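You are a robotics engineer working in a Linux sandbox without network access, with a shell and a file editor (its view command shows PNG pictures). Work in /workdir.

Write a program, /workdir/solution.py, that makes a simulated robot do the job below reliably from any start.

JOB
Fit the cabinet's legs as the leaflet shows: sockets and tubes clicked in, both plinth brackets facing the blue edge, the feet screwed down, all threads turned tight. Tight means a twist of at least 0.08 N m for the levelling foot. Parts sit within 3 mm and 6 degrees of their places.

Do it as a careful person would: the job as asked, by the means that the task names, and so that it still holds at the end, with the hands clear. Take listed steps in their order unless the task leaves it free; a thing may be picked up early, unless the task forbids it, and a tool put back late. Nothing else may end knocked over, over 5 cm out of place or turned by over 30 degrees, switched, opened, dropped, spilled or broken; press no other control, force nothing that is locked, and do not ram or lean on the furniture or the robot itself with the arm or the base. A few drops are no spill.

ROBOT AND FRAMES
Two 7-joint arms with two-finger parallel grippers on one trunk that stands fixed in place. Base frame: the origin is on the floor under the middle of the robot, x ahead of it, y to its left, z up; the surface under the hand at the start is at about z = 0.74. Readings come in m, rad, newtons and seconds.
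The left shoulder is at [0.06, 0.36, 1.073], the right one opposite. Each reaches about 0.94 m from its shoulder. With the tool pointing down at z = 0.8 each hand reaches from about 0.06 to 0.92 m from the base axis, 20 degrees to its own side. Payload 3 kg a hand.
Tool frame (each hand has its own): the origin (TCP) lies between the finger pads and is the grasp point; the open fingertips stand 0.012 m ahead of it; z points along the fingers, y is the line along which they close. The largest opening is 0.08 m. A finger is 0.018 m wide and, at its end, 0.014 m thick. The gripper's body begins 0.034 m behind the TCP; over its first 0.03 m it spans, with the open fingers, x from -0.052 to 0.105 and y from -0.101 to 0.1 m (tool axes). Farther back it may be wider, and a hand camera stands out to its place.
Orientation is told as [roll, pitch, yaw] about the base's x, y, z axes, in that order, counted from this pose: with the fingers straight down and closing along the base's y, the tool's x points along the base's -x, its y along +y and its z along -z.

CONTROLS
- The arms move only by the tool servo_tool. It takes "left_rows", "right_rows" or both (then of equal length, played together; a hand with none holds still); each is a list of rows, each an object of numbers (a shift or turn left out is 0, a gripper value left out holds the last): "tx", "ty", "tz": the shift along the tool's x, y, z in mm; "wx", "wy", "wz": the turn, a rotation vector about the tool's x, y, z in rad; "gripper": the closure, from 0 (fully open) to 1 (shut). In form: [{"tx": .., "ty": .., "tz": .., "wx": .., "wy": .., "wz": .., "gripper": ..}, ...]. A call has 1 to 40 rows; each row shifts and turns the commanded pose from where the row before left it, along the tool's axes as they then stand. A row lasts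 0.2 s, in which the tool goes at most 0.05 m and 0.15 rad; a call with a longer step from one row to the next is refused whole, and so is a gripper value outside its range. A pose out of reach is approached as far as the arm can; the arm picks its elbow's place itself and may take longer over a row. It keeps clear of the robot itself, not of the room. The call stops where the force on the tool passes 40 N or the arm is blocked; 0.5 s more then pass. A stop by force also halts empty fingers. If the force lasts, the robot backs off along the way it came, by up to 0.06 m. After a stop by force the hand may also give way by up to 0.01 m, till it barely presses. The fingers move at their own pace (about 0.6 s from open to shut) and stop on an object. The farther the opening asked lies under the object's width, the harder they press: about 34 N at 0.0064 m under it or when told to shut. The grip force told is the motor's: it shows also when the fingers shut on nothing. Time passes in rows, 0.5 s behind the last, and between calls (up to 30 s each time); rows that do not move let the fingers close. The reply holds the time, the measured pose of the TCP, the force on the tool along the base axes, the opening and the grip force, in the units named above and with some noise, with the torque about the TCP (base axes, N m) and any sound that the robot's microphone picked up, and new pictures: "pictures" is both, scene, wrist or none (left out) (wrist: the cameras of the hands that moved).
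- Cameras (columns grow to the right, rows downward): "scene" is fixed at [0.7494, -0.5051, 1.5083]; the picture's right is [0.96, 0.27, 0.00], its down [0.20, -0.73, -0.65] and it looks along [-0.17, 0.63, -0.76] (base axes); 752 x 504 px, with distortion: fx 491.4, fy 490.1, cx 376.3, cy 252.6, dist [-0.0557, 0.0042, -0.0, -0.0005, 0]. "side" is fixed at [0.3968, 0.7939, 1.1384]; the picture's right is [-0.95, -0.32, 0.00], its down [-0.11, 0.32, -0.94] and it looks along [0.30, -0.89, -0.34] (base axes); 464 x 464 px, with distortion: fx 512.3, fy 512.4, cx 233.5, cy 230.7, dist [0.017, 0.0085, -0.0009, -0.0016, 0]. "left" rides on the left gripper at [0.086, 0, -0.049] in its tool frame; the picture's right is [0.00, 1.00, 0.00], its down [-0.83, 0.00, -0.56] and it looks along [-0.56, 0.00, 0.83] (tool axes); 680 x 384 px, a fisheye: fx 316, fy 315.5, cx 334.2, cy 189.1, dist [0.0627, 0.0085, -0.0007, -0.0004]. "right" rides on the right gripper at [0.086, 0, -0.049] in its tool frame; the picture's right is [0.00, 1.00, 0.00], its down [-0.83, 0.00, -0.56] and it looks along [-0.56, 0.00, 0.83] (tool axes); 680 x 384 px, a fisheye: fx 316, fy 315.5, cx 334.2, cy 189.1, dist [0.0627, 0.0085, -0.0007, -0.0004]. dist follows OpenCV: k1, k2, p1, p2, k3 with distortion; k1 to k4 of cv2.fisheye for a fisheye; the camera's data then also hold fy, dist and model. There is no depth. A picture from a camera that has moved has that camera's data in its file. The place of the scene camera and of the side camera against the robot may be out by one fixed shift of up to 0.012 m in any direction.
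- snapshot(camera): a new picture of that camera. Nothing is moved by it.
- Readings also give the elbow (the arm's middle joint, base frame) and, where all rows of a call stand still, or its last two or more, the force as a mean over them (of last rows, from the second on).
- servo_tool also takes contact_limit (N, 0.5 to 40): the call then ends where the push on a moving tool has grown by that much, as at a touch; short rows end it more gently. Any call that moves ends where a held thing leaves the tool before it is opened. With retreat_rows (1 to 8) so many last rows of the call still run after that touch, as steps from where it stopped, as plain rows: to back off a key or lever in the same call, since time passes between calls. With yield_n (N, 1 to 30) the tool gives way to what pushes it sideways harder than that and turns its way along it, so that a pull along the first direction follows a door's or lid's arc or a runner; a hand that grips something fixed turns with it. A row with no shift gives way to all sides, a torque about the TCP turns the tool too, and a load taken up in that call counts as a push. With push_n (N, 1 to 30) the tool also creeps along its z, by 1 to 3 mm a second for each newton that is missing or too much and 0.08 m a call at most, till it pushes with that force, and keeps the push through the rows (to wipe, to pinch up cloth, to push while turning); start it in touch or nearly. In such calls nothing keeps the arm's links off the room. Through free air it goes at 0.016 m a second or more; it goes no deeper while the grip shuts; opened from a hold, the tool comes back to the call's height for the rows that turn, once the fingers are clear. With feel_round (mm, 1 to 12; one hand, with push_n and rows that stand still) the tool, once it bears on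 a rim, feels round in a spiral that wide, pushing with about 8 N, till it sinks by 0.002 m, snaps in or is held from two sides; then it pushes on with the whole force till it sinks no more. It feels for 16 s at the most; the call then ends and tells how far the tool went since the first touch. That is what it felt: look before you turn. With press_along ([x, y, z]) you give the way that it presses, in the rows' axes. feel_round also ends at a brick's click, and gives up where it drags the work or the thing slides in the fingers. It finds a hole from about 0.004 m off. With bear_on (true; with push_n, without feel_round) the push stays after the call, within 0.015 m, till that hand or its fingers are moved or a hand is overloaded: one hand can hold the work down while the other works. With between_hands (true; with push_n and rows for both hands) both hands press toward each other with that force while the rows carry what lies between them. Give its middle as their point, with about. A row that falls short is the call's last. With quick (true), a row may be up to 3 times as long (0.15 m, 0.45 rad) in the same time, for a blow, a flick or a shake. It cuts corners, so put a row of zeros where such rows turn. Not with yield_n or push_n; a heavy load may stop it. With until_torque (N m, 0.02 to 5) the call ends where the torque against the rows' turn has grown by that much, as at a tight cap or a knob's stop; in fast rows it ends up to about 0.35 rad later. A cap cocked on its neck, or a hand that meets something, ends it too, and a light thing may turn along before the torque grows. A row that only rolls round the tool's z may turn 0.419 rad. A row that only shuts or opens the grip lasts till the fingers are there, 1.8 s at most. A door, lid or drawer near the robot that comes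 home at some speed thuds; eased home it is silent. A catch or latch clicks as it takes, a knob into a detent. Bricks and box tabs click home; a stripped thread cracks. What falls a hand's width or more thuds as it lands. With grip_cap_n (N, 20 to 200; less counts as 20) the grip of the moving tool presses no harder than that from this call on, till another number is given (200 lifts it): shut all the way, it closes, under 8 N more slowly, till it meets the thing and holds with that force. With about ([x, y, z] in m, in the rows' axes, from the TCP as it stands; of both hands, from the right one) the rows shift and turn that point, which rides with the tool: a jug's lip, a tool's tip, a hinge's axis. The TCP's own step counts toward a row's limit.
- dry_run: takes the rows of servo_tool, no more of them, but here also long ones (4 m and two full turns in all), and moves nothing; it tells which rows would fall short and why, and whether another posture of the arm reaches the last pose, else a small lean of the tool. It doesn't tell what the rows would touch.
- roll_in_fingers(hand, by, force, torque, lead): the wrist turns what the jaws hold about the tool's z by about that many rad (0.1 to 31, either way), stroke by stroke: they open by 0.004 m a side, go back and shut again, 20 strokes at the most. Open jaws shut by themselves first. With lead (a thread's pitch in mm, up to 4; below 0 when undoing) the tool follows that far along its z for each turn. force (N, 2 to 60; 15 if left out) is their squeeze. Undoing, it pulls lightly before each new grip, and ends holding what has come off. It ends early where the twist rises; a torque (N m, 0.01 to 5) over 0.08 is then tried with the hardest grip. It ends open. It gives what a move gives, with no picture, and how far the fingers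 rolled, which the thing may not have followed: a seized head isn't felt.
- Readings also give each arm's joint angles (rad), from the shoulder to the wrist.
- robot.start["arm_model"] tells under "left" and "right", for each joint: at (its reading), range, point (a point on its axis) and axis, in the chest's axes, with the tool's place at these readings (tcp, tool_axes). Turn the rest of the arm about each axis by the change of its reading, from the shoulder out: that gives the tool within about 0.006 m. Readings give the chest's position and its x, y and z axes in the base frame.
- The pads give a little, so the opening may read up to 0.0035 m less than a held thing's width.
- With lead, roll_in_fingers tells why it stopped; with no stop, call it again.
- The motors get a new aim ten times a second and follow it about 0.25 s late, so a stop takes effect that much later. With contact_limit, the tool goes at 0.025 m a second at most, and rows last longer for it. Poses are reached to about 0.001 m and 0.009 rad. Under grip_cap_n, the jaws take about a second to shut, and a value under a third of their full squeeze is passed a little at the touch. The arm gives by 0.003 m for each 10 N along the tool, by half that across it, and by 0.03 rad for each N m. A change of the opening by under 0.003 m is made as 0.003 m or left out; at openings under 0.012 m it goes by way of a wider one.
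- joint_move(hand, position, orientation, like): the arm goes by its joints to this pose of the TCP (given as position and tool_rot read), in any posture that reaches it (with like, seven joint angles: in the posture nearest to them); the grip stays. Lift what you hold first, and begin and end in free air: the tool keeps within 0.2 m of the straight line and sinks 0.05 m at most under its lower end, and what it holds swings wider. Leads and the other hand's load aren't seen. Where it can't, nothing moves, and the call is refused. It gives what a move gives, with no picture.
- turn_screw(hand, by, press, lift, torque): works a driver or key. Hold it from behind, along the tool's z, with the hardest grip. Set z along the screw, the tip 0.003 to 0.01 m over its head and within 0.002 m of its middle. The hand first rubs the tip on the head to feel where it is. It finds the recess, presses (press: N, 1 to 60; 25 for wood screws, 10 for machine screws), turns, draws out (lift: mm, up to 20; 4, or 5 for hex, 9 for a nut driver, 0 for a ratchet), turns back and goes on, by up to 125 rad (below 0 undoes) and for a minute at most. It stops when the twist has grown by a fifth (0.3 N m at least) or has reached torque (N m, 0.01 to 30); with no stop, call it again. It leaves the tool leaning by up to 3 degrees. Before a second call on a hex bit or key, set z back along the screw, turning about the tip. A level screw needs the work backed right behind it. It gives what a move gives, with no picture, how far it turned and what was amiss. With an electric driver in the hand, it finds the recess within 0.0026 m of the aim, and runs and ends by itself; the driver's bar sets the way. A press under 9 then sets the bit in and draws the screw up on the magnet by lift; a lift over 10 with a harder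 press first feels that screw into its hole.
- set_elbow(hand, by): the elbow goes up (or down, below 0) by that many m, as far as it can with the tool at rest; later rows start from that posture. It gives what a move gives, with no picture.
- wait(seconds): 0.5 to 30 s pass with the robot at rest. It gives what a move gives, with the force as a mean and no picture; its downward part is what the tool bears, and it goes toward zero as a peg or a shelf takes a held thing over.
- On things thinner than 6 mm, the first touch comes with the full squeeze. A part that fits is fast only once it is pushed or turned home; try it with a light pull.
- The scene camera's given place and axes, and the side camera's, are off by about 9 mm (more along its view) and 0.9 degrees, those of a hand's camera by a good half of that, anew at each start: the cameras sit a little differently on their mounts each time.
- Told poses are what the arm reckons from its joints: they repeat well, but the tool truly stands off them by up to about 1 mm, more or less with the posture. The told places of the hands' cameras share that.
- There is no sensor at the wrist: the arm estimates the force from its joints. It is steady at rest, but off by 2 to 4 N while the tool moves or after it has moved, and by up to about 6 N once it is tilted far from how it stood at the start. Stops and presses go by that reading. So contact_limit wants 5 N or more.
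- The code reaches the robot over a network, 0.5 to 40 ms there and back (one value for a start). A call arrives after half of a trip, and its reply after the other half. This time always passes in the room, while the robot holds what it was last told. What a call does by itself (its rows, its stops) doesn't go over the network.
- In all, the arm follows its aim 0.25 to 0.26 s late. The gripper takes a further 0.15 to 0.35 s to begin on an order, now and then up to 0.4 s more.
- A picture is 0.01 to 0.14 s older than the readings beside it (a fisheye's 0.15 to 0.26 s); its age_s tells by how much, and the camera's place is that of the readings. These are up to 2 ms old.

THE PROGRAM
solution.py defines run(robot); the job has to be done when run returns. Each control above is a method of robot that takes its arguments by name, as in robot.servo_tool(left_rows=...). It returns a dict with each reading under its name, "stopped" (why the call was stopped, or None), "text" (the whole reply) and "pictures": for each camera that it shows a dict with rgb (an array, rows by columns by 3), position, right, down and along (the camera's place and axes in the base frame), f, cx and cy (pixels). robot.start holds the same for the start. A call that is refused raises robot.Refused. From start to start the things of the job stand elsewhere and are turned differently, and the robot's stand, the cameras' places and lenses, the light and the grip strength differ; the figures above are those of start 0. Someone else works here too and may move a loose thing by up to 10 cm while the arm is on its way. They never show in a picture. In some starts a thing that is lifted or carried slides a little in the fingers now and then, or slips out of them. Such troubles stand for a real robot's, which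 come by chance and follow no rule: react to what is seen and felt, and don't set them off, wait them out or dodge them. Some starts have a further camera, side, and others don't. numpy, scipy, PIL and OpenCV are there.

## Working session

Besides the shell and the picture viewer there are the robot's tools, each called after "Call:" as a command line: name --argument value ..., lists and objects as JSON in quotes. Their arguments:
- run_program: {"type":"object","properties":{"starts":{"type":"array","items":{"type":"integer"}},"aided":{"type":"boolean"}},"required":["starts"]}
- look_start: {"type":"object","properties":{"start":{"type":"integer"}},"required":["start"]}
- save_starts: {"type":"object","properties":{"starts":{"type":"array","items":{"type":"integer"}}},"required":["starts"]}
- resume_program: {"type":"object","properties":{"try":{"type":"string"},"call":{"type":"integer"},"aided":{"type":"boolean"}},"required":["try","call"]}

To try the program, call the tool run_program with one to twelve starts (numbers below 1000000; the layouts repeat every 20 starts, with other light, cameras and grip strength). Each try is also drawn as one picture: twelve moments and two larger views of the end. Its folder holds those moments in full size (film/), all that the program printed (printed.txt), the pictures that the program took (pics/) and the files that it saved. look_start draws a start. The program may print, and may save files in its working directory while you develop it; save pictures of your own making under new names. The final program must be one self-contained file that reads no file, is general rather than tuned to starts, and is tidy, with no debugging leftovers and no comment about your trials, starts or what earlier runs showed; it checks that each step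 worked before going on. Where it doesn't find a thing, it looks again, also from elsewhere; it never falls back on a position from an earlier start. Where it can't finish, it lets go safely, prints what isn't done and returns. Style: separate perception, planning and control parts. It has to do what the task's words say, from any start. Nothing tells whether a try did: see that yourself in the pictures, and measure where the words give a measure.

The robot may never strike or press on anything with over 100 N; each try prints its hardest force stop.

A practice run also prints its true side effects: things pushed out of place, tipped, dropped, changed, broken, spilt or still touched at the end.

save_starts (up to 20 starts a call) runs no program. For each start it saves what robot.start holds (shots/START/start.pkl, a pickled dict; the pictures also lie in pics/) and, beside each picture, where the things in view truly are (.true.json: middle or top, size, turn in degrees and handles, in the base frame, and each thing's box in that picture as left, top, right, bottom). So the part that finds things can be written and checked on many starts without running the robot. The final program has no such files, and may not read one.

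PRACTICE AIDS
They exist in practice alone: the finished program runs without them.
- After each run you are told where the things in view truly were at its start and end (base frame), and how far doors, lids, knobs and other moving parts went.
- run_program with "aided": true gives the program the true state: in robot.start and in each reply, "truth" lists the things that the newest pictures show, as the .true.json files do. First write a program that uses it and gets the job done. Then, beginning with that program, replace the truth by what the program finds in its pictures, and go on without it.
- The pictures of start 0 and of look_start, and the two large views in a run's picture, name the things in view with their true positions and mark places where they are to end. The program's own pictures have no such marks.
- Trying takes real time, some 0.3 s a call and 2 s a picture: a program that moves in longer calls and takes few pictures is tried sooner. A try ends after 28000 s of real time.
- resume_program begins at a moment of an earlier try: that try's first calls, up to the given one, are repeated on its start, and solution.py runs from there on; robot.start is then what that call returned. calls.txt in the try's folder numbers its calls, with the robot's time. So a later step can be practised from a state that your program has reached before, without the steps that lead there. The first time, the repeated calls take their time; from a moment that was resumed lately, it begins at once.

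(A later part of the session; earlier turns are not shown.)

```bash
cd /workdir && cat dev/debug.py dev/faults.py dev/ed.py dev/story.sh dev/lib.py dev/mc.py
```

```text
# ---------------- development logging (not part of the final file) ----------------
import sys as _sys, time as _time, pickle as _pickle, traceback as _tb
np.set_printoptions(precision=1, suppress=True, linewidth=200)
def P(*a):
    with open('log.txt', 'a') as f: print(*a, file=f)
_T = {'truth': None, 'n': 0, 't': 0}
def _rv(R): return np.degrees(Rotation.from_matrix(R).as_rotvec())
def _near(part):
    T = [t for t in (_T['truth'] or []) if part.shape.name in t['name']]
    if not T: return ''
    t = min(T, key=lambda t: np.linalg.norm(np.array(t['centre']) - part.middle))
    return f"true-fit {(np.array(t['centre']) - part.middle) * 1e3} tilt {t.get('tilt')} yaw {t.get('yaw')}"
class _Robot:
    def __init__(s, r): s._r = r; s.start = r.start; s.Refused = r.Refused
    def __getattr__(s, k):
        f = getattr(s._r, k)
        def g(**kw):
            who = _sys._getframe(1); names = []
            while who and len(names) < 7: names.append(who.f_code.co_name); who = who.f_back
            names = [n for n in names if not n.startswith(('_', '<')) and n not in ('travel', 'go', 'g', 'w')][:2]
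            r = f(**kw); _T['n'] += 1
            if r.get('truth'): _T['truth'] = r['truth']
            side = kw.get('hand') or ('left' if 'left_rows' in kw else 'right')
            if k == 'dry_run':
                if 'every row' not in r['text']: P('   dry', side, r['text'][:150].replace('\n', ' '))
                return r
            if side + '_position' not in r: return r
            _T['t'] = r['t']
            P(f"{r['t']:6.1f} {side[0]} {'<'.join(names):22s} p={np.array(r[side + '_position']) * 1e3} r={np.degrees(r[side + '_tool_rot'])} F={np.array(r[side + '_wrist_force'])} g={r[side + '_finger_gap'] * 1e3:.1f} q={np.array(r[side + '_joint angles'])[[2, 4, 5, 6]]}",
              r.get('heard') or '', str(r.get('stopped') or '')[:110], 'PIC' if r.get('pictures') else '')
            return r
        return g
_refine = refine
def refine(part, views, others, spread, *a, **k):
    pose, sup = _refine(part, views, others, spread, *a, **k)
    who = _sys._getframe(1).f_code.co_name
    if who.startswith(('sight', 'recheck')):
        P(f"     {who} {part.shape.name} d={(pose.p - part.pose.p) * 1e3} rot={_rv(pose.R @ part.pose.R.T)} sup={sup:.2f}", _near(part.at(pose)) if who != 'sight_leg' else pose.p * 1e3)
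    return pose, sup
_find = find_parts
def find_parts(views, known, furniture, wanted, centre, fallen):
    t = _time.time(); r = _find(views, known, furniture, wanted, centre, fallen)
    P('  find_parts', 'fallen' * fallen, len(views), {k.name: v for k, v in wanted.items() if v}, centre[0] * 1e3, f'{_time.time() - t:.1f}s')
    for p in r: P('     found', p.shape.name, p.pose.p * 1e3, 'tilt %.0f' % np.degrees(p.pose.tilt), _near(p))
    return r
_fih = find_in_hand
def find_in_hand(held, view, others):
    t = _time.time(); pose, sup = _fih(held, view, others)
    P(f"     sight_hold {held.shape.name} d={(pose.p - held.pose.p) * 1e3} rot={_rv(pose.R @ held.pose.R.T)} sup={sup:.2f}", _near(held.at(pose)), f'{_time.time() - t:.1f}s'); return pose, sup
_cal = calibrate
def calibrate(views, panel):
    c, p = _cal(views, panel); P('  calibrate', len(views), c.p * 1e3, _rv(c.R), p.p * 1e3, _rv(p.R)); return c, p
def _wrap(cls, name, show):
    f = getattr(cls, name)
    def w(self, *a, **k):
        try: r = f(self, *a, **k)
        except Setback as e:
            if name in ('bring', 'click_in', 'square', 'screw_down', 'recover'): P('!! SETBACK', name, e)
            raise
        show(self, r, *a); return r
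    setattr(cls, name, w)
_wrap(Job, 'sight_entered', lambda s, r, part, leg, view: P(f"     entered {part.shape.name} over seat {(part.pose.p - s.scene.place(part.shape, leg).p) * 1e3} yaw {np.degrees(wrap(heading(part.pose.R[:, 0]) - heading(s.scene.panel.R[:, 0]))):.1f}", _near(part)))
_wrap(Job, 'fit', lambda s, r, shape, leg: P('== fit', shape.name, leg.name, r, 'calls', _T['n'], 't', _T['t']))
for _n in ('bring', 'click_in', 'square', 'screw_down', 'recover'): _wrap(Job, _n, lambda *a: None)
_choose = Job.choose
def _ch(self, plans):
    t = _time.time(); r = _choose(self, plans); g = r and r.grip
    P('  plan', plans.__qualname__.split('.')[0], f'{_time.time() - t:.1f}s', g and (g.arm.side, g.part.pose.p * 1e3, 'tilt %.0f lean %.0f skew %.0f w %.0f' % (*np.degrees([g.part.pose.tilt, lean(g.tool), lean(g.hold)]), g.width * 1e3)))
    return r
Job.choose = _ch
_run = run
_said = []
def print(*a, file=None, _p=print):
    if file: return _p(*a, file=file)
    _said.append(' '.join(map(str, a))); P('>>', *a)
def run(robot):
    try:
        _run(_Robot(robot)); _sys.stdout.write(f'{len(_said) - 1} setbacks; {_said[-1][:200]}\n')
    except Exception:
        P(_tb.format_exc()); raise


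# ---------------- development fault injection (not part of the final file) ----------------
_F = {'rng': None, 'drops': 0}
DROP, SLIDE, MOST = 0.22, 0.25, 3
_carry, _pick, _init = Job.carry, Job.pick, Job.__init__
def _finit(self, robot):
    _F['rng'] = np.random.default_rng(int(abs(robot.start['pictures']['left']['f']) * 1e3 + np.asarray(robot.start['pictures']['left']['rgb']).sum()) + SEED); _init(self, robot)
def _fpick(self, grip):
    _pick(self, grip); rng = _F['rng']; grip.fresh = True
    if rng.random() < SLIDE:
        d = Pose(np.array([rng.uniform(-.002, .002), 0, rng.uniform(-.005, .005)]), turn(rng.uniform(-.15, .15) * Y))
        grip.hold = grip.hold @ d; P('## FAULT slide', d.p * 1e3, _rv(d.R))
def _fcarry(self, grip, goal):
    rng, arm = _F['rng'], grip.arm
    if getattr(grip, 'fresh', False) and _F['drops'] < MOST and rng.random() < DROP:
        _F['drops'] += 1
        way = route(arm, goal @ grip.hold, grip.width, self.obstacles(), grip.part.at(grip.hold.inverse()))
        rows = arm._rows(way, 0.04); k = int(len(rows) * rng.random() ** 1.5)
        rows = rows[:k + 2]; rows[k] = dict(rows[k], gripper=1 - min(WIDEST, grip.width + 0.008) / WIDEST)
        P('## FAULT drop', grip.part.shape.name, k)
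        arm._servo(rows + [{}] * 3); arm._servo([{'gripper': 1.0}]); arm.holding = False
        r = arm.robot.snapshot(camera='scene')
        if r.get('truth'):
            P('## truth', [(np.round(t['centre'], 3).tolist(), t.get('tilt'), t.get('yaw')) for t in r['truth'] if grip.part.shape.name in t['name']])
        raise Setback('the part slipped out of the fingers')
    grip.fresh = False
    return _carry(self, grip, goal)
Job.carry, Job.pick, Job.__init__ = _fcarry, _fpick, _finit
SEED = 0
def sub(f, a, b, n=1):
    f='/workdir/'+f
    s=open(f).read(); assert s.count(a)>=1, (f,a); open(f,'w').write(s.replace(a,b) if n==0 else s.replace(a,b,n))
M,PE,SE,PL,C,J,D=['src/1_models.py','src/2_perception.py','src/3_search.py','src/4_planning.py','src/5_control.py','src/6_job.py','dev/debug.py']
#!/bin/bash
# story.sh run starts...
r=$1; shift
for s in "$@"; do echo "--- $s"; awk '/== fit socket|FAULT drop|^>>/{on=1} on' runs/${r}_start$s/log.txt | grep -E "^>>|^## (FAULT drop|truth)|  plan .*None|  plan sett|found|False|plan .*lean [1-9]|Trace|Error" | cut -c1-${W:-170}; done
import sys,glob,json,os,time,pickle
src=''.join(open(f).read() for f in sorted(glob.glob('/workdir/src/[1-9]_*.py')))
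open('/workdir/dev/prog.py','w').write(src)
sys.path.insert(0,'/workdir/dev')
from prog import *
from cam import show
np.set_printoptions(precision=2,suppress=True,linewidth=170)
CAM=Pose(np.array([.086,0,-.049]),np.array([[0,1,0],[-.8290,0,-.5592],[-.5592,0,.8290]]).T)
ID=Pose(np.zeros(3))
def loadv(f,corr=ID,gap=0.08):
    f=f[:-4] if f.endswith('.png') else f
    d=json.load(open(f+'.json')); d['rgb']=cv2.imread(f+'.png')[:,:,::-1].copy()
    v=View(d,ID,gap,corr); return View(d,v.told@CAM.inverse(),gap,corr)
RZ=turn(np.pi*Z)
def truekit():
    P=[Part(SOCKET,Pose(np.array([x,y,.760]))) for x in(.54,.63) for y in(.263,.353)]
    P+=[Part(TUBE,Pose(np.array([.715,y,.758]))) for y in(.263,.353,-.163,-.253)]
    P+=[Part(BRACKET,Pose(np.array([.7900,y,.758]),RZ)) for y in(.308,-.208)]
    P+=[Part(FOOT,Pose(np.array([x,y,.758]))) for x in(.54,.63) for y in(-.163,-.253)]
    return P
def draw(v,parts,others=None,s=2,g=0.7,crop=None):
    im=cv2.resize((255*(v.raw/255.)**g).astype(np.uint8),None,fx=s,fy=s,interpolation=cv2.INTER_CUBIC)
    for p in parts:
        pts,px,n,sg,ol=contour(p,v,parts if others is None else others)
        if not len(px): continue
        o,st=nearest_edges(v.channel(p.shape),px,n,sg,2)
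        for q,a,b in zip(px,o,st):
            c=(0,255,0) if abs(a)<1.3 and b>0.03 else (255,0,0)
            cv2.circle(im,tuple(np.round(((q+.5)*s-.5)*16).astype(int)),14,c,-1,cv2.LINE_AA,4)
    if crop is not None:
        c=(v.project(crop[0])*s).astype(int); h=crop[1]*s
        im=np.pad(im,((h,h),(h,h),(0,0)))[max(c[1],0):max(c[1],0)+2*h,max(c[0],0):max(c[0],0)+2*h]
    return im
import re
def runcal(R):
    out={}
    for side,l in zip(('left','right'),[l for l in open(R+'/log.txt') if 'calibrate' in l]):
        fs=sorted(glob.glob(R+f'/pics/*_{side}.png')); n=int(l.split()[1])
        V=[loadv(f) for f in fs[1:1+n]]
        out[side]=calibrate(V,find_panel(loadv(fs[0])) or Pose(np.array([.665,.05,.776]),RZ))+(V,)
    return out
def piclog(R):
    """[(file, log line, following lines)]"""
    fs=sorted(glob.glob(R+'/pics/*.png'),key=lambda f:int(os.path.basename(f).split('_')[0])); fs=[f for f in fs if '/000_' not in f and 'scene' not in f]
    L=open(R+'/log.txt').read().split('\n'); idx=[i for i,l in enumerate(L) if l.rstrip().endswith('PIC')]
    assert len(fs)==len(idx),(len(fs),len(idx))
    return [(f,L[i],L[i+1:i+16]) for f,i in zip(fs,idx)]
def gapof(l): return float(re.search(r'g=(\S+)',l)[1])/1e3
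class FakeRobot:
    class Refused(Exception): pass
    def __init__(s,n=0): s.start=pickle.load(open(f'/workdir/shots/{n}/start.pkl','rb'))
def fakescene():
    sc=Scene(Pose(np.array([.665,.05,.776]),RZ)); sc.loose=truekit(); sc.furnish(); r=FakeRobot()
    return sc,[Arm(r,'left'),Arm(r,'right')]
from lib import *
import prog
def rests(shape):
    """stable orientations from the convex hull"""
    from scipy.spatial import ConvexHull
    pts=np.vstack([s.skin(0.004) for s in shape.solids]); H=ConvexHull(pts)
    com={'socket':(0,0,.022),'tube':(0,0,.05),'bracket':(.009,0,.0095),'foot':(0,0,.054)}[shape.name]
    return H,np.array(com)
_H={}
def settle(shape,R):
    if shape not in _H: _H[shape]=rests(shape)
    H,com=_H[shape]; V=H.points[H.vertices]-com
    d=-R[2]; h=lambda d:(V@d).max(); rng=np.random.default_rng(0)
    for st in [.04]*60+[.01]*20+[.003]*10:
        c=unit(d+st*unit(rng.normal(size=(24,3)))); hs=(V@c.T).max(0)
        if hs.min()<h(d)-1e-6: d=c[hs.argmin()]
    return swing(R@d,-Z)@R
def drop(sc,shape,xy,R):
    R=settle(shape,R); p=Part(shape,Pose(np.r_[xy,.85]-R@(shape.length/2*Z),R))
    for _ in range(40):
        d=min(f.distance(p.points).min() for f in sc.furniture)
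        if d<.0002: break
        p.pose=p.pose.shifted(-d*Z)
    return p
def stage(shape,rng):
    sc,arms=fakescene(); order=list(KIT); k=order.index(shape)
    for s in order[:k]:
        sc.loose=[p for p in sc.loose if p.shape is not s]
        for l in sc.legs:
            if s in l.needs: l.fitted.append(s)
    legs=[l for l in sc.legs if shape in l.needs]; rng.shuffle(legs)
    own=[p for p in sc.loose if p.shape is shape]; rng.shuffle(own)
    for l in legs[1:]: l.fitted.append(shape)
    sc.loose=[p for p in sc.loose if p.shape is not shape]
    return sc,arms,legs[0],own[0]
def trial(shape,seed,verbose=False):
    rng=np.random.default_rng(seed); sc,arms,leg,home=stage(shape,rng)
    while True:
        s=rng.random()**2; xy=(1-s)*home.pose.p[:2]+s*leg.base[:2]+rng.normal(size=2)*.035
        if not(.5<xy[0]<.82 and -.29<xy[1]<.39): continue
        p=drop(sc,shape,xy,Rotation.random(random_state=rng.integers(1e9)).as_matrix())
        if (p.pose.tilt>.1 or shape is BRACKET) and p.pose.p[2]<.85 and all(o.distance(p.points).min()>.001 for o in sc.parts()) and sc.furniture[4].distance(p.points).min()>.002: break
    sc.loose.append(p); story=[]; t=time.time()
    for k in range(6):
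        story.append('%d@%d,%d'%(np.degrees(p.pose.tilt),*(p.middle[:2]*1e3)))
        pl=next(prog.fitting_plans(sc,arms,shape,leg),None)
        if pl: story.append('FIT %s lean %d skew %d'%(pl.grip.arm.side[0],np.degrees(lean(pl.grip.tool)),np.degrees(lean(pl.grip.hold)))); ok=True; break
        pl=next(prog.setting_down_plans(sc,arms,p,leg),None); ok=False
        if not pl:
            G=grips(p,list(product(arms,grasps(shape)))); ob=sc.obstacles(p)
            story.append('NONE head %d n %d fit %d'%(np.degrees(heading(p.pose.axis)),len(G),sum(g.fits(ob,.004) for g in G)))
            break
        story.append('set %s %d>%d'%(pl.grip.arm.side[0],np.degrees(lean(pl.grip.tool)),np.degrees(lean(pl.goal@pl.grip.hold))))
        p.pose=drop(sc,shape,p.at(pl.goal).middle[:2],pl.goal.R).pose
    return ok,k,f"{shape.name} {seed} {leg.name} {' '.join(story)} {time.time()-t:.0f}s"
if __name__=='__main__':
    if len(sys.argv)>3: prog.MOST_LEAN=np.radians(float(sys.argv[3])); prog.MOST_SKEW=np.radians(float(sys.argv[4]))
    for shape in KIT:
        if shape.name[0] not in sys.argv[1]: continue
        R=[trial(shape,s) for s in range(int(sys.argv[2]))]
        for r in R:
            if not r[0] or os.environ.get('V'): print(r[2])
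        print('==',shape.name,sum(r[0] for r in R),'of',len(R),'set-downs',np.bincount([r[1] for r in R if r[0]]),flush=True)
```

```bash
cd /workdir && ls runs | tail -20; for d in runs/02[0-2]*; do echo "== $d"; ls $d; tail -n 40 $d/log.txt 2>/dev/null | cut -c1-220; done | head -150
```

```text
015_start7
015_start9
016_start6
017_start6
018_start6
019_start20
019_start21
019_start22
019_start23
019_start24
019_start25
019_start26
019_start27
019_start28
019_start29
019_start30
019_start31
020_start21
021_start21
022_start21
== runs/020_start21
calls.txt
film
film.png
printed.txt
solution.py
== runs/021_start21
calls.txt
film
film.png
printed.txt
solution.py
== runs/022_start21
calls.txt
film
film.png
pics
printed.txt
solution.py
```

```bash
cd /workdir && sed -n '30,110p' runs/019_start20/log.txt | cut -c1-200
```

```text
     found foot [ 629.1 -164.7  759.2] tilt 0 
     found foot [ 539.2 -164.4  759.5] tilt 0 
     found foot [ 539.1 -254.4  759.3] tilt 0 
     found foot [ 629.  -254.5  759. ] tilt 0 
     found bracket [ 788.6 -209.8  759.1] tilt 0 
     found bracket [790.7 306.5 757.9] tilt 0 
  plan fitting_plans 18.0s ('right', array([539.9, 262.5, 760.3]), 'tilt 0 lean 0 skew 0 w 40')
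  91.3 r move<approach          p=[539.9 263.9 853.8] r=[ 0.2  0.1 53.3] F=[-0.3  0.   1.7] g=61.9 q=[ 0.2 -0.2  1.1  0.1]   PIC
     sight_part socket d=[ 0.1 -0.2  0. ] rot=[0.  0.  0.1] sup=0.97 
  92.5 r settle_at<approach     p=[540.7 264.  838.5] r=[ 0.2  0.1 53.2] F=[-0.3  0.5  1.4] g=61.9 q=[ 0.2 -0.2  1.1  0.1]   
  95.0 r creep<approach         p=[541.5 263.4 793.5] r=[-0.2  0.  53.6] F=[ 0.3 -0.2  0.4] g=61.9 q=[ 0.2 -0.2  1.1  0.1]   
  96.6 r close_on<pick          p=[541.6 263.4 793.6] r=[-0.2  0.  53.6] F=[ 0.4 -0.6  0.1] g=39.5 q=[ 0.2 -0.2  1.1  0.1]   
 100.2 r move<carry             p=[756.3 -49.9 870.1] r=[-0.4 -0.2 45. ] F=[0.9 1.5 1.4] g=39.5 q=[ 0.2 -0.1  1.  -0.3]   PIC
     sight_hold socket d=[ 0.5 -0.6 -0.8] rot=[-0.5  0.5 -0. ] sup=0.94  0.2s
     sight_leg hole d=[-0.2  1.1  0. ] rot=[0. 0. 0.] sup=1.00 [754.  -50.9 776.6]
 101.9 r settle_at<lead_in      p=[755.7 -49.4 814.4] r=[ 0.2  0.  45.1] F=[ 0.3  1.  -0.8] g=39.5 q=[ 0.1 -0.1  1.  -0.3]   
 109.8 r feel_in<lead_in        p=[756.2 -49.  802.4] r=[-0.5  0.8 45.1] F=[3.  1.9 0. ] g=39.5 q=[ 0.1 -0.2  1.  -0.3]  stopped in row 3 (right hand): it sank and bears again, or is held from two sid
 110.9 r set_gap<let_go         p=[756.2 -49.1 802.4] r=[-0.5  0.8 45.1] F=[1.  0.3 1.4] g=62.4 q=[ 0.1 -0.2  1.  -0.3]   
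 112.4 r let_go<lead_in         p=[756.4 -48.3 862.4] r=[-0.5  0.7 45.1] F=[0.3 0.4 0.9] g=62.4 q=[ 0.1 -0.1  1.1 -0.3]   PIC
     sight_entered socket d=[ 0.3 -1.   5.3] rot=[0.  0.  4.1] sup=0.96 
     sight_entered socket d=[ 0.  -1.3 -0.3] rot=[-0.  -0.  -4.7] sup=0.96 
     entered socket over seat [ 0.  -1.3  5.7] yaw 100.5 
  plan working_plans 0.2s ('right', array([754. , -52.1, 770.3]), 'tilt 0 lean 0 skew 0 w 40')
 113.7 r move<click_in          p=[754.7 -49.3 847.5] r=[-0.1  0.4 33.6] F=[1.  0.3 0.5] g=25.5 q=[ 0.1 -0.1  1.  -0.1]   
 114.8 r settle_at<click_in     p=[754.6 -49.6 831.4] r=[-0.1 -0.1 33.6] F=[-1.2  1.3  0.8] g=25.5 q=[ 0.1 -0.1  1.  -0.1]   
 117.3 r push<click_in          p=[755.1 -49.7 823.4] r=[ 0.5  0.1 33.7] F=[-3.3 -1.4 30.4] g=25.5 q=[ 0.1 -0.1  1.  -0.1] snap  
 118.7 r push<click_in          p=[751.9 -51.1 834.2] r=[ 1.   1.1 33.8] F=[-0.1  1.8  0.3] g=25.5 q=[ 0.1 -0.1  1.  -0.1]   
== fit socket leg 3 True calls 49 t 118.7
 123.1 r park<make_way          p=[ 442.7 -480.8 1070.9] r=[ 0.3 -0.2  0.2] F=[0.6 1.  0.1] g=80.1 q=[-0.2 -0.1  1.1 -0.2]   
  plan fitting_plans 3.2s ('left', array([630. , 262.1, 760.3]), 'tilt 0 lean 0 skew 0 w 40')
 126.1 l move<approach          p=[628.9 261.4 854.3] r=[0.  0.1 1.5] F=[-1.4  0.7  0.4] g=61.9 q=[ 0.7 -0.6  0.7  0.6]   PIC
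     sight_part socket d=[-0.2 -0.2  0. ] rot=[0.  0.  2.5] sup=0.94 
 127.0 l settle_at<approach     p=[629.8 261.8 840.7] r=[ 0.1 -0.2  4.3] F=[0.8 1.1 1. ] g=61.9 q=[ 0.7 -0.6  0.7  0.6]   
 129.8 l creep<approach         p=[630.5 261.9 795.6] r=[-0.1  0.3  4.2] F=[-2.1 -1.2  1.1] g=61.9 q=[ 0.6 -0.6  0.6  0.7]   
 131.4 l close_on<pick          p=[630.5 261.9 795.6] r=[-0.1  0.3  4.2] F=[-2.1 -1.2  1.1] g=39.8 q=[ 0.6 -0.6  0.6  0.7]   
 134.7 l move<carry             p=[573.5 -51.9 871.4] r=[  0.3   0.1 -59.9] F=[-2.3 -1.5 -0.4] g=39.8 q=[ 0.9 -0.8  1.   0.1]   PIC
     sight_hold socket d=[-0.2 -1.3  0. ] rot=[ 0.2  0.3 -1.2] sup=0.95  0.0s
     sight_leg hole d=[-1.1 -1.   0. ] rot=[0. 0. 0.] sup=1.00 [573.1 -52.4 776.6]
 136.3 l settle_at<lead_in      p=[573.1 -53.2 816.3] r=[ -0.2   0.2 -60.4] F=[-1.2  1.4  0.5] g=39.8 q=[ 0.8 -0.8  0.9  0.1]   
 144.0 l feel_in<lead_in        p=[575.4 -53.2 803.8] r=[ -1.    1.4 -60.4] F=[-0.6 -1.5  1.9] g=39.8 q=[ 0.8 -0.8  0.9  0.1]  stopped in row 3 (left hand): it sank and bears again, or is held from tw
 145.1 l set_gap<let_go         p=[575.4 -53.2 803.8] r=[ -1.    1.4 -60.4] F=[-0.8 -1.5  2.4] g=61.9 q=[ 0.8 -0.8  0.9  0.1]   
 146.6 l let_go<lead_in         p=[577.1 -53.6 863.7] r=[ -1.    1.4 -60.4] F=[-2.5  0.  -0.9] g=61.9 q=[ 0.8 -0.7  1.   0. ]   PIC
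     sight_entered socket d=[ 0.6 -0.3  5.2] rot=[-0.  0. -1.] sup=0.90 
     sight_entered socket d=[ 0.5  0.  -0.3] rot=[-0.   0.  -1.6] sup=0.85 
     entered socket over seat [ 0.6 -0.3  5.2] yaw 28.7 
  plan working_plans 0.2s ('left', array([573.8, -52.7, 769.8]), 'tilt 0 lean 0 skew 0 w 40')
 148.2 l move<click_in          p=[573.2 -52.3 849. ] r=[  0.1   0.  -64.7] F=[ 0.1 -2.1  0.5] g=25.0 q=[ 0.8 -0.8  0.9 -0. ]   
 149.3 l settle_at<click_in     p=[572.8 -52.9 832.1] r=[  0.1   0.  -64.7] F=[-0.3  0.5  2.8] g=25.0 q=[ 0.8 -0.8  0.9  0. ]   
 150.3 l settle_at<click_in     p=[573.7 -52.1 833. ] r=[ -0.4  -0.1 -65.2] F=[-2.  -0.9  0.7] g=25.0 q=[ 0.8 -0.8  0.9 -0. ]   
 151.2 l settle_at<click_in     p=[573.1 -52.9 833.2] r=[  0.1   0.  -64.7] F=[-2.3  1.4  1.2] g=25.0 q=[ 0.8 -0.8  0.9  0. ]   
 153.7 l push<click_in          p=[572.  -52.1 822.7] r=[ -0.2   0.5 -64.3] F=[-4.8  4.5 31.1] g=25.2 q=[ 0.8 -0.8  0.9  0. ] snap  
 155.0 l push<click_in          p=[570.7 -51.  837.3] r=[ -0.5   1.1 -64.4] F=[-0.7 -0.4 -0.1] g=25.0 q=[ 0.8 -0.8  0.9 -0. ]   
== fit socket leg 1 True calls 67 t 155.0
  plan fitting_plans 0.3s ('left', array([630.2, 352.4, 760.2]), 'tilt 0 lean 0 skew 0 w 40')
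 158.3 l move<approach          p=[628.7 353.3 856.1] r=[0.2 0.  4.3] F=[-1.7 -0.4 -0.2] g=61.9 q=[ 0.6 -0.5  0.7  0.4]   PIC
     sight_part socket d=[ 0.  -0.1  0. ] rot=[0.  0.  1.1] sup=0.93 
 159.4 l settle_at<approach     p=[630.1 351.9 840.5] r=[0.  0.4 5.2] F=[-0.2  0.2 -0.8] g=61.9 q=[ 0.6 -0.5  0.6  0.4]   
 162.1 l creep<approach         p=[629.4 352.1 795.4] r=[ 0.  -0.4  5.5] F=[-1.5 -1.2  2.3] g=61.9 q=[ 0.5 -0.6  0.6  0.5]   
 164.0 l close_on<pick          p=[629.3 352.2 795.3] r=[ 0.  -0.3  5.5] F=[-1.5 -1.   2.1] g=39.8 q=[ 0.5 -0.6  0.6  0.5]   
 167.5 l move<carry             p=[754.7 148.  871.7] r=[ -0.2   0.  -14.9] F=[-0.5 -1.3  1.1] g=39.8 q=[ 0.6 -0.6  1.   0.3]   PIC
     sight_hold socket d=[ 0.3 -0.2  0.4] rot=[-0.1  0.   0. ] sup=0.93  0.0s
     sight_leg hole d=[ 0.  -0.6  0. ] rot=[0. 0. 0.] sup=1.00 [754.9 147.5 776.6]
 169.1 l settle_at<lead_in      p=[754.  147.8 815.7] r=[  0.1  -0.4 -14.9] F=[-0.4 -0.5  1.9] g=39.8 q=[ 0.6 -0.6  0.9  0.4]   
 177.3 l feel_in<lead_in        p=[755.4 148.2 804.4] r=[ -0.1   0.  -14.8] F=[-0.1 -0.9  1.4] g=39.8 q=[ 0.6 -0.6  0.9  0.3]  stopped in row 3 (left hand): it sank and bears again, or is held from tw
 178.4 l set_gap<let_go         p=[755.3 148.1 804.4] r=[ -0.1   0.  -14.8] F=[ 0.1 -1.2  0.7] g=61.9 q=[ 0.6 -0.6  0.9  0.3]   
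 179.9 l let_go<lead_in         p=[755.3 149.  863.7] r=[ -0.1   0.  -14.8] F=[ 0.1 -1.   1.7] g=61.9 q=[ 0.6 -0.6  1.   0.3]   PIC
     sight_entered socket d=[0.5 0.8 5.4] rot=[ 0.  -0.  -3.1] sup=0.97 
     sight_entered socket d=[-0.1  1.   0.2] rot=[ 0.  -0.  -4.3] sup=0.98 
     entered socket over seat [-0.1  1.   6.2] yaw 55.9 
  plan working_plans 0.1s ('left', array([754.8, 148.4, 770.8]), 'tilt 0 lean 0 skew 0 w 40')
 181.0 l move<click_in          p=[755.1 147.3 850.3] r=[ -0.1  -0.1 -12.1] F=[ 0.2 -0.3  1.8] g=24.7 q=[ 0.6 -0.6  1.   0.4]   
 182.1 l settle_at<click_in     p=[755.1 147.1 833.4] r=[ -0.1   0.  -12.6] F=[-0.8  0.1  0.4] g=24.7 q=[ 0.6 -0.6  1.   0.4]   
 184.6 l push<click_in          p=[754.2 147.3 823.4] r=[  0.1  -0.5 -12.5] F=[-1.9 -0.6 28.9] g=24.7 q=[ 0.6 -0.6  0.9  0.4] snap  
 185.9 l push<click_in          p=[751.2 147.6 835.9] r=[  0.2   0.3 -12.4] F=[-1.2  0.6  0.8] g=24.7 q=[ 0.6 -0.6  1.   0.4]   
== fit socket leg 4 True calls 82 t 185.9
  plan fitting_plans 0.2s ('left', array([539.9, 352.8, 760.3]), 'tilt 0 lean 0 skew 0 w 40')
 189.5 l move<approach          p=[540.1 353.5 855.4] r=[-0.1  0.2 -4.1] F=[-1.2 -1.1  1.4] g=61.9 q=[ 0.7 -0.4  0.5  0.2]   PIC
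     sight_part socket d=[ 0.3 -0.1  0. ] rot=[ 0.   0.  -0.8] sup=0.99 
 190.7 l settle_at<approach     p=[539.9 352.1 840.7] r=[ 0.2 -0.3 -4.6] F=[-0.7  0.2  3.9] g=61.9 q=[ 0.7 -0.4  0.5  0.3]   
 191.6 l settle_at<approach     p=[541.1 353.  839.7] r=[-0.1  0.1 -5.1] F=[-2.2 -0.1  3.1] g=61.9 q=[ 0.7 -0.4  0.5  0.2]   
 192.5 l settle_at<approach     p=[539.8 352.5 840.6] r=[-0.1  0.1 -4.6] F=[-0.9  1.2  1.6] g=61.9 q=[ 0.7 -0.4  0.5  0.2]   
```

```bash
cd /workdir && for d in runs/02[0-2]*; do echo "== $d"; cat $d/solution.py | tail -40; cat $d/printed.txt | cut -c1-250 | head -40; done
```

```text
== runs/020_start21
import numpy as np
def show(r, tag):
    print(tag, round(r['t'],1), np.round(np.array(r['right_position'])*1e3,1), np.round(r['right_wrist_force'],1), np.round(r['right_moment'],2), r.get('heard'), r.get('stopped'))
def run(robot):
    show(robot.start, 'start'); print(robot.start['text'])
    for k in range(12):
        r = robot.servo_tool(right_rows=[{'tz': -2.5}]); show(r, k)
        if r.get('heard'): print(r['text'])
start 277.6 [758.1 -48.3 893.9] [-0.9 -2.5 29.7] [ 0.03 -0.22  0.06] snap None
t: 277.6
left_position: [0.4388, 0.48, 1.0735]
left_tool_rot: [-0.007, 0.002, -0.001]
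left_wrist_force: [0.3, 0.6, 0.5]
left_mean force: [0.18, 0.49, 0.58]
left_moment: [-0.13, -0.23, -0.02]
left_finger_gap: 0.0798
left_finger_force: 0.1
left_joint angles: [-0.707, -0.49, 0.368, 2.525, 0.199, 1.091, -0.473]
left_elbow: [0.0181, 0.2849, 1.3882]
right_position: [0.7581, -0.0483, 0.8939]
right_tool_rot: [0.0, -0.005, 0.284]
right_wrist_force: [-0.9, -2.5, 29.7]
right_mean force: [-1.53, -2.3, 25.22]
right_moment: [0.03, -0.22, 0.06]
right_finger_gap: 0.0162
right_finger_force: 0.0
right_joint angles: [0.351, 0.897, 0.106, 1.162, -0.096, 1.082, 0.176]
right_elbow: [0.3371, -0.2491, 1.2059]
right joints allow a turn about the tool's z of: [2.094, -4.014]
chest position: [-0.0007, 0.0001, 1.073]
chest axes: [[1.0, 0.0, 0.0007], [0.0, 1.0, 0.0], [-0.0007, 0.0, 1.0]]
heard: snap
stops so far: 1, the hardest at 44 N
0 278.3 [758.2 -48.4 893.9] [ 1.1 -1.1 25.6] [-0.07 -0.2   0.2 ] None None
1 279.0 [758.2 -48.4 893.9] [ 3.6 -0.4 21.9] [-0.03 -0.24  0.22] None None
2 279.8 [758.1 -48.5 893.9] [ 5.8  0.8 16.8] [-0.02 -0.3   0.21] None None
3 280.5 [758.1 -48.4 893.9] [ 3.5 -0.7 14.9] [-0.02 -0.36  0.2 ] None None
4 281.2 [758.  -48.4 893.9] [ 5.4  0.1 10.2] [ 0.03 -0.38  0.2 ] None None
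5 281.9 [757.6 -48.6 894. ] [4.7 0.8 7.1] [ 0.07 -0.3   0.2 ] None None
6 282.7 [755.7 -49.  894. ] [ 2.2 -0.4  4. ] [ 0.04 -0.18  0.24] None None
7 283.6 [755.4 -49.1 894.6] [0.8 0.1 0.4] [ 0.07 -0.09  0.2 ] None None
8 284.3 [755.2 -49.1 897.5] [ 0.2  0.3 -0.2] [ 0.1  -0.17  0.21] None None
9 285.0 [755.2 -49.2 899.9] [ 0.1 -0.3 -0.6] [ 0.11 -0.22  0.2 ] None None
10 285.8 [755.4 -49.4 902.3] [-0.4  1.  -0.7] [ 0.   -0.24  0.18] None None
11 286.5 [755.4 -49.4 905.3] [ 0.8  1.2 -0.8] [-0.06 -0.12  0.07] None None
== runs/021_start21
import numpy as np
def show(r, tag):
    print(tag, round(r['t'],1), np.round(np.array(r['right_position'])*1e3,1), np.round(r['right_wrist_force'],1), np.round(r['right_moment'],2), r.get('heard'), r.get('stopped'))
def run(robot):
    show(robot.start, 'start')
    r = robot.servo_tool(right_rows=[{'tz': -10}]*3+[{}]); show(r, 'fast')
    for k in range(6):
        r = robot.servo_tool(right_rows=[{'tz': (r['right_position'][2]-0.896)*1e3},{}]); show(r, 'down')
        r = robot.servo_tool(right_rows=[{}]*10, push_n=30, yield_n=3); show(r, 'push')
        r = robot.servo_tool(right_rows=[{'tz': -10}]*3+[{}]); show(r, 'fast')
start 277.6 [758.1 -48.3 893.9] [-0.9 -2.5 29.7] [ 0.03 -0.22  0.06] snap None
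fast 278.9 [755.2 -49.9 904.7] [ 0.7 -0.3 -0.6] [ 0.12 -0.07  0.28] pop None
down 279.8 [755.5 -49.8 896.7] [ 0.1 -1.1  2.3] [ 0.19 -0.09  0.39] None None
push 282.3 [756.4 -49.4 893.8] [-1.4 -2.2 29.4] [0.3  0.07 0.39] snap None
fast 283.7 [753.5 -49.7 904.3] [-1.1  0.8 -0.5] [-0.02 -0.29  0.17] None None
down 284.6 [753.6 -49.8 896.5] [-0.2 -0.1  1.7] [ 0.04 -0.32  0.21] None None
push 287.1 [753.6 -49.5 894. ] [-2.5 -1.9 29.8] [-0.02 -0.23  0.25] None None
fast 288.5 [751.  -51.3 904.4] [-1.   1.2  0. ] [-0.12 -0.3   0.25] None None
down 289.4 [751.1 -51.2 896.2] [-0.6 -0.4  1.6] [ 0.09 -0.22  0.21] None None
push 291.9 [750.9 -51.  894.1] [-2.5 -1.1 29.7] [ 0.03 -0.13  0.21] None None
fast 293.3 [749.1 -52.3 905.2] [-0.7  1.   0.4] [-0.04 -0.22  0.09] None None
down 294.2 [749.5 -52.2 895.4] [-0.5  1.1  1.1] [-0.01 -0.19  0.15] None None
push 296.7 [748.9 -52.2 893.9] [-1.1  0.5 30.1] [-0.03 -0.3   0.14] None None
fast 298.1 [745.8 -53.  904.5] [-0.6 -0.3 -0.4] [ 0.06 -0.28  0.05] None None
down 299.0 [745.4 -53.9 895.8] [-1.1  0.3  0.9] [ 0.07 -0.26  0.06] None None
push 301.5 [745.2 -53.6 894. ] [-2.5 -0.2 30. ] [ 0.06 -0.36  0.14] None None
fast 302.9 [741.8 -55.  904.3] [-0.1  0.2 -1.2] [ 0.   -0.28  0.17] None None
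down 303.8 [742.1 -54.8 896.4] [-0.6  0.7  0.2] [-0.04 -0.25  0.16] None None
push 306.3 [741.8 -54.9 893.7] [-1.8 -0.4 30.5] [ 0.12 -0.27  0.2 ] None None
fast 307.7 [738.8 -57.  903.9] [0.8 1.8 1.1] [-0.16 -0.12  0.22] None None
== runs/022_start21
import numpy as np
from scipy.spatial.transform import Rotation
DOWN=np.diag([-1.,1,-1])
def show(r, tag):
    print(tag, round(r['t'],1), np.round(np.array(r['right_position'])*1e3,1), np.round(np.degrees(r['right_tool_rot']),1), np.round(r['right_wrist_force'],1), r.get('heard'), str(r.get('stopped'))[:150])
def run(robot):
    r=robot.start; show(r, 'start')
    def go(r,p,n):
        R=Rotation.from_euler('xyz',r['right_tool_rot']).as_matrix()@DOWN
        d=R.T@(np.array(p)-np.array(r['right_position'])*1e3)/n
        return robot.servo_tool(right_rows=[dict(tx=d[0],ty=d[1],tz=d[2])]*n+[{}])
    r=go(r,(754.3,-48.5,953),5); show(r,'over')
    r=go(r,(754.3,-48.5,953),1); show(r,'over')
    r=robot.servo_tool(right_rows=[{}]*3,push_n=8,feel_round=4); show(r,'feel')
    r=robot.servo_tool(right_rows=[{}]*6,push_n=12); show(r,'push')
start 646.1 [ 754.8  -47.2 1009.2] [ 0.  -0.1 60. ] [ 1.2 -0.7  0.8] None None
over 647.8 [754.1 -48.2 952.7] [ 0.  -0.1 59.9] [0.4 0.7 0.2] None None
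over 648.8 [754.2 -48.2 953.1] [ 0.  -0.1 59.9] [0.6 0.6 0. ] None None
feel 667.5 [754.9 -49.4 926.8] [-0.1 -0.3 59.9] [-0.8 -0.1 10.2] None None
push 669.2 [754.9 -49.4 926.7] [-0.1 -0.4 59.9] [-1.4 -0.6 11.8] None None
```

```bash
cd /workdir && grep -n -E "pop" runs/01*/log.txt | cut -c1-230; echo; grep -h -B2 -A28 "plan fitting.*w 56" runs/019_start20/log.txt | head -70 | cut -c1-200
```

```text
runs/014_start4/log.txt:247: 419.5 l push<click_in          p=[571.8 152.8 909.9] r=[ 0.  -0.3 -8.4] F=[ 0.8  0.5 -0.7] g=16.5 q=[ 0.5 -0.2  0.7  0.4] pop  
runs/014_start6/log.txt:184: 326.4 l push<click_in          p=[574.6 -50.3 906.7] r=[  0.4   0.6 -13.2] F=[-2.7  0.2  0.6] g=16.5 q=[ 0.7 -0.5  0.9  0.7] pop  
runs/014_start7/log.txt:236: 419.5 l push<click_in          p=[755.1 150.4 903.9] r=[-0.3  1.   1.9] F=[ 1.4  0.3 -0.6] g=15.9 q=[ 0.7 -0.6  1.1  0.6] pop  
runs/015_start3/log.txt:235: 383.5 l push<click_in          p=[754.7 149.2 905.4] r=[ -0.5   0.9 -19.9] F=[ 0.1 -0.5 -0.3] g=16.6 q=[ 0.7 -0.5  1.1  0.2] pop  
runs/015_start7/log.txt:225: 378.5 r push<click_in          p=[755.1 -48.9 903.1] r=[-0.1 -0.1 23.7] F=[-0.5 -0.1  0.6] g=16.5 q=[ 0.1 -0.1  1.1  0. ] pop  
runs/019_start21/log.txt:166: 278.9 r push<click_in          p=[755.3 -49.7 904.5] r=[ 0.1  0.7 16.3] F=[ 0.7 -0.3 -0.6] g=16.3 q=[ 0.1 -0.1  1.1  0.2] pop  
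runs/019_start22/log.txt:239: 393.1 l push<click_in          p=[575.2 152.5 911. ] r=[-0.3  0.9  4.7] F=[ 1.4 -0.3 -1.4] g=15.9 q=[ 0.7 -0.3  0.7  0.7] pop  

     entered bracket over seat [ 0.7 -0.3 -0. ] yaw 1.6 
== fit bracket leg 2 True calls 193 t 449.6
  plan fitting_plans 1.1s ('left', array([ 539.2, -164.4,  759.5]), 'tilt 0 lean 0 skew 0 w 56')
 453.4 l move<approach          p=[ 540.6 -165.   889.3] r=[ -0.1  -0.1 -51.3] F=[-1.3  2.2  1.5] g=78.5 q=[ 0.6 -0.5  1.   0.2]   PIC
     sight_part foot d=[-0.5 -0.7  0. ] rot=[ 0.   0.  -0.5] sup=0.75 
 454.4 l settle_at<approach     p=[ 538.6 -164.4  874.5] r=[  0.    0.4 -52.4] F=[-0.8 -2.1  0. ] g=78.5 q=[ 0.6 -0.5  1.   0.2]   
 455.3 l settle_at<approach     p=[ 539.1 -165.5  874.3] r=[ -0.1  -0.1 -51.8] F=[-1.5 -1.7 -1.1] g=78.5 q=[ 0.6 -0.5  1.   0.2]   
 456.2 l settle_at<approach     p=[ 538.2 -164.8  874.4] r=[ -0.1  -0.1 -52.3] F=[-2.1 -1.4 -1.1] g=78.5 q=[ 0.6 -0.5  1.   0.2]   
 458.7 l creep<approach         p=[ 539.1 -164.9  830. ] r=[ -0.1  -0.1 -52.3] F=[-1.   2.8 -0.2] g=78.5 q=[ 0.5 -0.5  0.9  0.2]   
 460.5 l close_on<pick          p=[ 539.  -165.   830.1] r=[ -0.1  -0.1 -52.3] F=[-1.1  1.3  0. ] g=54.6 q=[ 0.5 -0.5  0.9  0.2]   
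 464.2 l move<carry             p=[ 753.7  148.9 1013.6] r=[  0.2   0.  -45.4] F=[-1.1  0.2 -1. ] g=54.6 q=[ 0.5 -0.4  1.2 -0.3]   PIC
     sight_hold foot d=[-0.5 -0.5  0.6] rot=[-0.5 -0.4 -0.4] sup=0.74  0.6s
     sight_leg tube d=[-0.2 -1.3  0. ] rot=[0. 0. 0.] sup=1.00 [754.3 147.4 781.6]
 466.4 l settle_at<lead_in      p=[753.7 146.9 955.9] r=[ -0.3   0.1 -45.4] F=[-1.8 -1.   1.9] g=54.6 q=[ 0.5 -0.4  1.1 -0.3]   
 467.3 l settle_at<lead_in      p=[754.8 147.6 956.2] r=[  0.1  -0.5 -45.4] F=[-1.9 -1.   2. ] g=54.6 q=[ 0.5 -0.4  1.1 -0.3]   
 470.8 l feel_in<lead_in        p=[754.8 148.5 930.6] r=[ -0.1   0.1 -45.4] F=[ 0.9 -1.1  3.5] g=54.6 q=[ 0.5 -0.4  1.1 -0.3]  stopped in row 3 (left hand): it sank and bears again, or is held from tw
 471.9 l set_gap<let_go         p=[754.7 148.5 930.5] r=[ -0.1   0.1 -45.4] F=[ 0.4 -1.   2.8] g=78.5 q=[ 0.5 -0.4  1.1 -0.3]   
 473.4 l let_go<lead_in         p=[754.8 148.3 990.2] r=[ -0.1   0.1 -45.4] F=[-2.2 -1.2  2.3] g=78.5 q=[ 0.5 -0.4  1.2 -0.3]   PIC
     sight_entered foot d=[-1.   1.5 -0.1] rot=[-0. -0.  0.] sup=0.03 
     sight_entered foot d=[-0.8  1.1  7. ] rot=[-0. -0.  0.] sup=0.94 
     sight_entered foot d=[-0.8  1.1  1. ] rot=[ 0.  0. -0.] sup=0.93 
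     sight_entered foot d=[-0.8  1.2 -4.9] rot=[ 0.  0. -0.] sup=0.93 
     sight_entered foot d=[ 0.2  0.6 -6.8] rot=[-0.  -0.   0.1] sup=0.23 
     sight_entered foot d=[-1.   3.3  0.6] rot=[ 0.  0. -0.] sup=0.22 
     entered foot over seat [-0.8  1.1 13. ] yaw -105.0 
  plan working_plans 0.2s ('left', array([753.6, 148.5, 860.8]), 'tilt 0 lean 0 skew 0 w 56')
 474.9 l move<approach          p=[753.9 148.1 991. ] r=[ -0.1   0.1 -45.4] F=[-2.1 -1.1  1.3] g=78.5 q=[ 0.5 -0.3  1.2 -0.3]   PIC
     sight_part foot d=[ 0.3 -0.1  0. ] rot=[ 0.  0. -0.] sup=0.94 
 476.0 l settle_at<approach     p=[753.7 149.1 975.6] r=[  0.1  -0.3 -45.3] F=[-2.5  0.6  1.3] g=78.5 q=[ 0.5 -0.4  1.1 -0.3]   
 476.9 l settle_at<approach     p=[753.6 148.9 975.9] r=[  0.1  -0.3 -45.4] F=[-2.6  0.4  1.5] g=78.5 q=[ 0.5 -0.4  1.1 -0.3]   
 479.6 l creep<approach         p=[753.8 148.  930.5] r=[  0.2   0.3 -45.3] F=[-2.2  0.8  2.2] g=78.5 q=[ 0.5 -0.4  1.1 -0.3]   
--
== fit foot leg 4 True calls 216 t 583.0
 586.5 l park<make_way          p=[ 440.1  480.6 1072.4] r=[-0.2  0.   0.1] F=[-1.1  1.   0.5] g=80.1 q=[-0.1 -0.   1.1 -0.3]   
  plan fitting_plans 2.2s ('right', array([ 629.1, -164.7,  759.2]), 'tilt 0 lean 0 skew 0 w 56')
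 589.6 r move<approach          p=[ 630.1 -163.4  886.5] r=[ 0.1 -0.1 54.5] F=[0.5 0.3 0.2] g=80.1 q=[-0.1  0.1  0.7 -0.7]   PIC
     sight_part foot d=[ 1. -0.  0.] rot=[0.  0.  7.8] sup=0.91 
 590.6 r settle_at<approach     p=[ 630.8 -163.   873.1] r=[-0.2  0.3 62. ] F=[ 2.2 -0.1  1.6] g=80.1 q=[-0.1  0.   0.7 -0.8]   
 593.3 r creep<approach         p=[ 630.6 -163.7  827. ] r=[ 0.2  0.  62.5] F=[0.8 1.  1.1] g=80.1 q=[-0.1  0.1  0.6 -0.8]   
 594.9 r close_on<pick          p=[ 630.6 -163.7  827.1] r=[ 0.2  0.  62.5] F=[0.8 0.9 0.9] g=55.9 q=[-0.1  0.1  0.6 -0.8]   
 597.7 r move<carry             p=[ 755.6  -50.9 1009.6] r=[ 0.   0.1 45.2] F=[ 1.4 -1.2  0.6] g=55.9 q=[-0.1  0.1  1.3 -0.4]   PIC
     sight_hold foot d=[-0.2  0.5 -0.2] rot=[ 0.6 -0.   1.1] sup=0.73  0.6s
     sight_leg tube d=[-1.5 -0.2  0. ] rot=[0. 0. 0.] sup=1.00 [753.6 -51.9 781.6]
 599.8 r settle_at<lead_in      p=[753.6 -50.6 953.9] r=[ 0.4 -0.5 45.2] F=[1.2 0.3 0.4] g=55.9 q=[-0.1  0.1  1.2 -0.4]   
 605.2 r feel_in<lead_in        p=[755.4 -50.4 927.3] r=[ 0.3 -0.6 45.2] F=[0.7 1.8 1. ] g=55.6 q=[-0.1  0.1  1.1 -0.4]  stopped in row 3 (right hand): it sank and bears again, or is held from two sid
 606.3 r set_gap<let_go         p=[755.4 -50.4 927.3] r=[ 0.3 -0.6 45.2] F=[1.7 2.1 1.3] g=77.7 q=[-0.1  0.1  1.1 -0.4]   
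 607.8 r let_go<lead_in         p=[755.3 -51.2 987.4] r=[ 0.3 -0.6 45.2] F=[0.3 2.  0.6] g=77.7 q=[-0.1  0.1  1.2 -0.4]   PIC
     sight_entered foot d=[ 0.7 -0.  -0.2] rot=[ 0. -0. -0.] sup=0.16 
     sight_entered foot d=[ 0.8 -0.1  6.8] rot=[-0.  0.  0.] sup=0.99 
     sight_entered foot d=[ 0.8 -0.1  0.8] rot=[-0.  0.  0.] sup=0.99 
     sight_entered foot d=[ 0.8 -0.2 -5.2] rot=[ 0. -0. -0.] sup=0.99 
     sight_entered foot d=[ 0.2 -0.8  0.4] rot=[-0.  0.  0.] sup=0.31 
     sight_entered foot d=[-0.1 -1.6 -0.2] rot=[-0.  0.  0.] sup=0.18 
     entered foot over seat [ 0.8 -0.1 12.8] yaw -120.0 
  plan working_plans 0.2s ('right', array([754.4, -52. , 860.5]), 'tilt 0 lean 0 skew 0 w 56')
 609.2 r move<approach          p=[755.2 -50.2 988.7] r=[-0.1  0.  41.6] F=[0.4 0.6 0.2] g=77.7 q=[-0.1  0.1  1.3 -0.3]   PIC
     sight_part foot d=[-0.6 -0.5  0. ] rot=[-0.   0.   0.9] sup=0.94 
 610.1 r settle_at<approach     p=[754.5 -51.6 974.1] r=[-0.1  0.  42.1] F=[0.  0.9 1. ] g=77.7 q=[-0.1  0.1  1.2 -0.4]   
 612.9 r creep<approach         p=[755.  -51.7 928.8] r=[ 0.3  0.  42.5] F=[1.  2.  1.1] g=77.7 q=[-0.1  0.1  1.1 -0.4]   
 679.6 r screw<screw_down       p=[754.7 -51.2 916.6] r=[  0.5   0.3 -87.9] F=[2.8 1.3 0.9] g=69.7 q=[-0.3  0.2  1.1  1.9]   
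 703.9 r screw<screw_down       p=[755.2 -50.7 916.2] r=[-0.4  0.  99.9] F=[0.9 0.5 3.2] g=69.7 q=[ 0.3 -0.3  1.1 -1.2]  the twist at the wrist rose to the torque asked for 
 716.7 r screw<screw_down       p=[755.2 -50.7 916.3] r=[-0.1  0.1 92.9] F=[ 0.3  1.7 -0.1] g=70.2 q=[ 0.3 -0.2  1.1 -1.1]  the twist at the wrist rose to the torque asked for 
 717.8 r set_gap<screw_down     p=[755.2 -50.7 916.3] r=[-0.1  0.1 92.9] F=[ 0.2  1.8 -0.1] g=80.1 q=[ 0.3 -0.2  1.1 -1.1]   
--
     entered foot over seat [ 0.2 -0.9  0.2] yaw -119.1 
== fit foot leg 3 True calls 236 t 719.3
  plan fitting_plans 0.4s ('right', array([ 539.1, -254.4,  759.3]), 'tilt 0 lean 0 skew 0 w 56')
 722.5 r move<approach          p=[ 540.  -253.   887.2] r=[-0.1 -0.3 14.2] F=[-0.1  1.2  0.9] g=80.1 q=[ 0.1 -0.   0.6 -0. ]   PIC
     sight_part foot d=[ 0. -0.  0.] rot=[0. 0. 2.] sup=0.88 
 723.5 r settle_at<approach     p=[ 540.3 -252.5  871.8] r=[ 0.   0.3 16.1] F=[0.5 1.1 1.9] g=80.1 q=[ 0.1 -0.   0.5 -0. ]   
```

```bash
cd /workdir && cat runs/01[4-9]*/log.txt | grep -E "^ *[0-9]+\.[0-9] [lr] " | sed -E 's/^ *[0-9.]+ [lr] ([a-z_<]+) .*q=\[[^]]*\] ?/\1 /' | sed -E 's/stopped.*//; s/the twist.*//; s/PIC//' | awk 'NF>1' | sort | uniq -c | sort -rn | head -20; grep -c "creep<push" runs/019*/log.txt
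```

```text
    203 push<click_in snap  
     10 push<click_in snap 
      7 push<click_in pop  
      7 lead_in<bring thud  
      1 screw<screw_down snap 
      1 move<carry thud, thud, thud 
      1 move<carry thud 
      1 feel_in<lead_in snap 
      1 creep<push snap 
runs/019_start20/log.txt:0
runs/019_start21/log.txt:1
runs/019_start22/log.txt:0
runs/019_start23/log.txt:0
runs/019_start24/log.txt:0
runs/019_start25/log.txt:0
runs/019_start26/log.txt:0
runs/019_start27/log.txt:0
runs/019_start28/log.txt:0
runs/019_start29/log.txt:0
runs/019_start30/log.txt:0
runs/019_start31/log.txt:0
```

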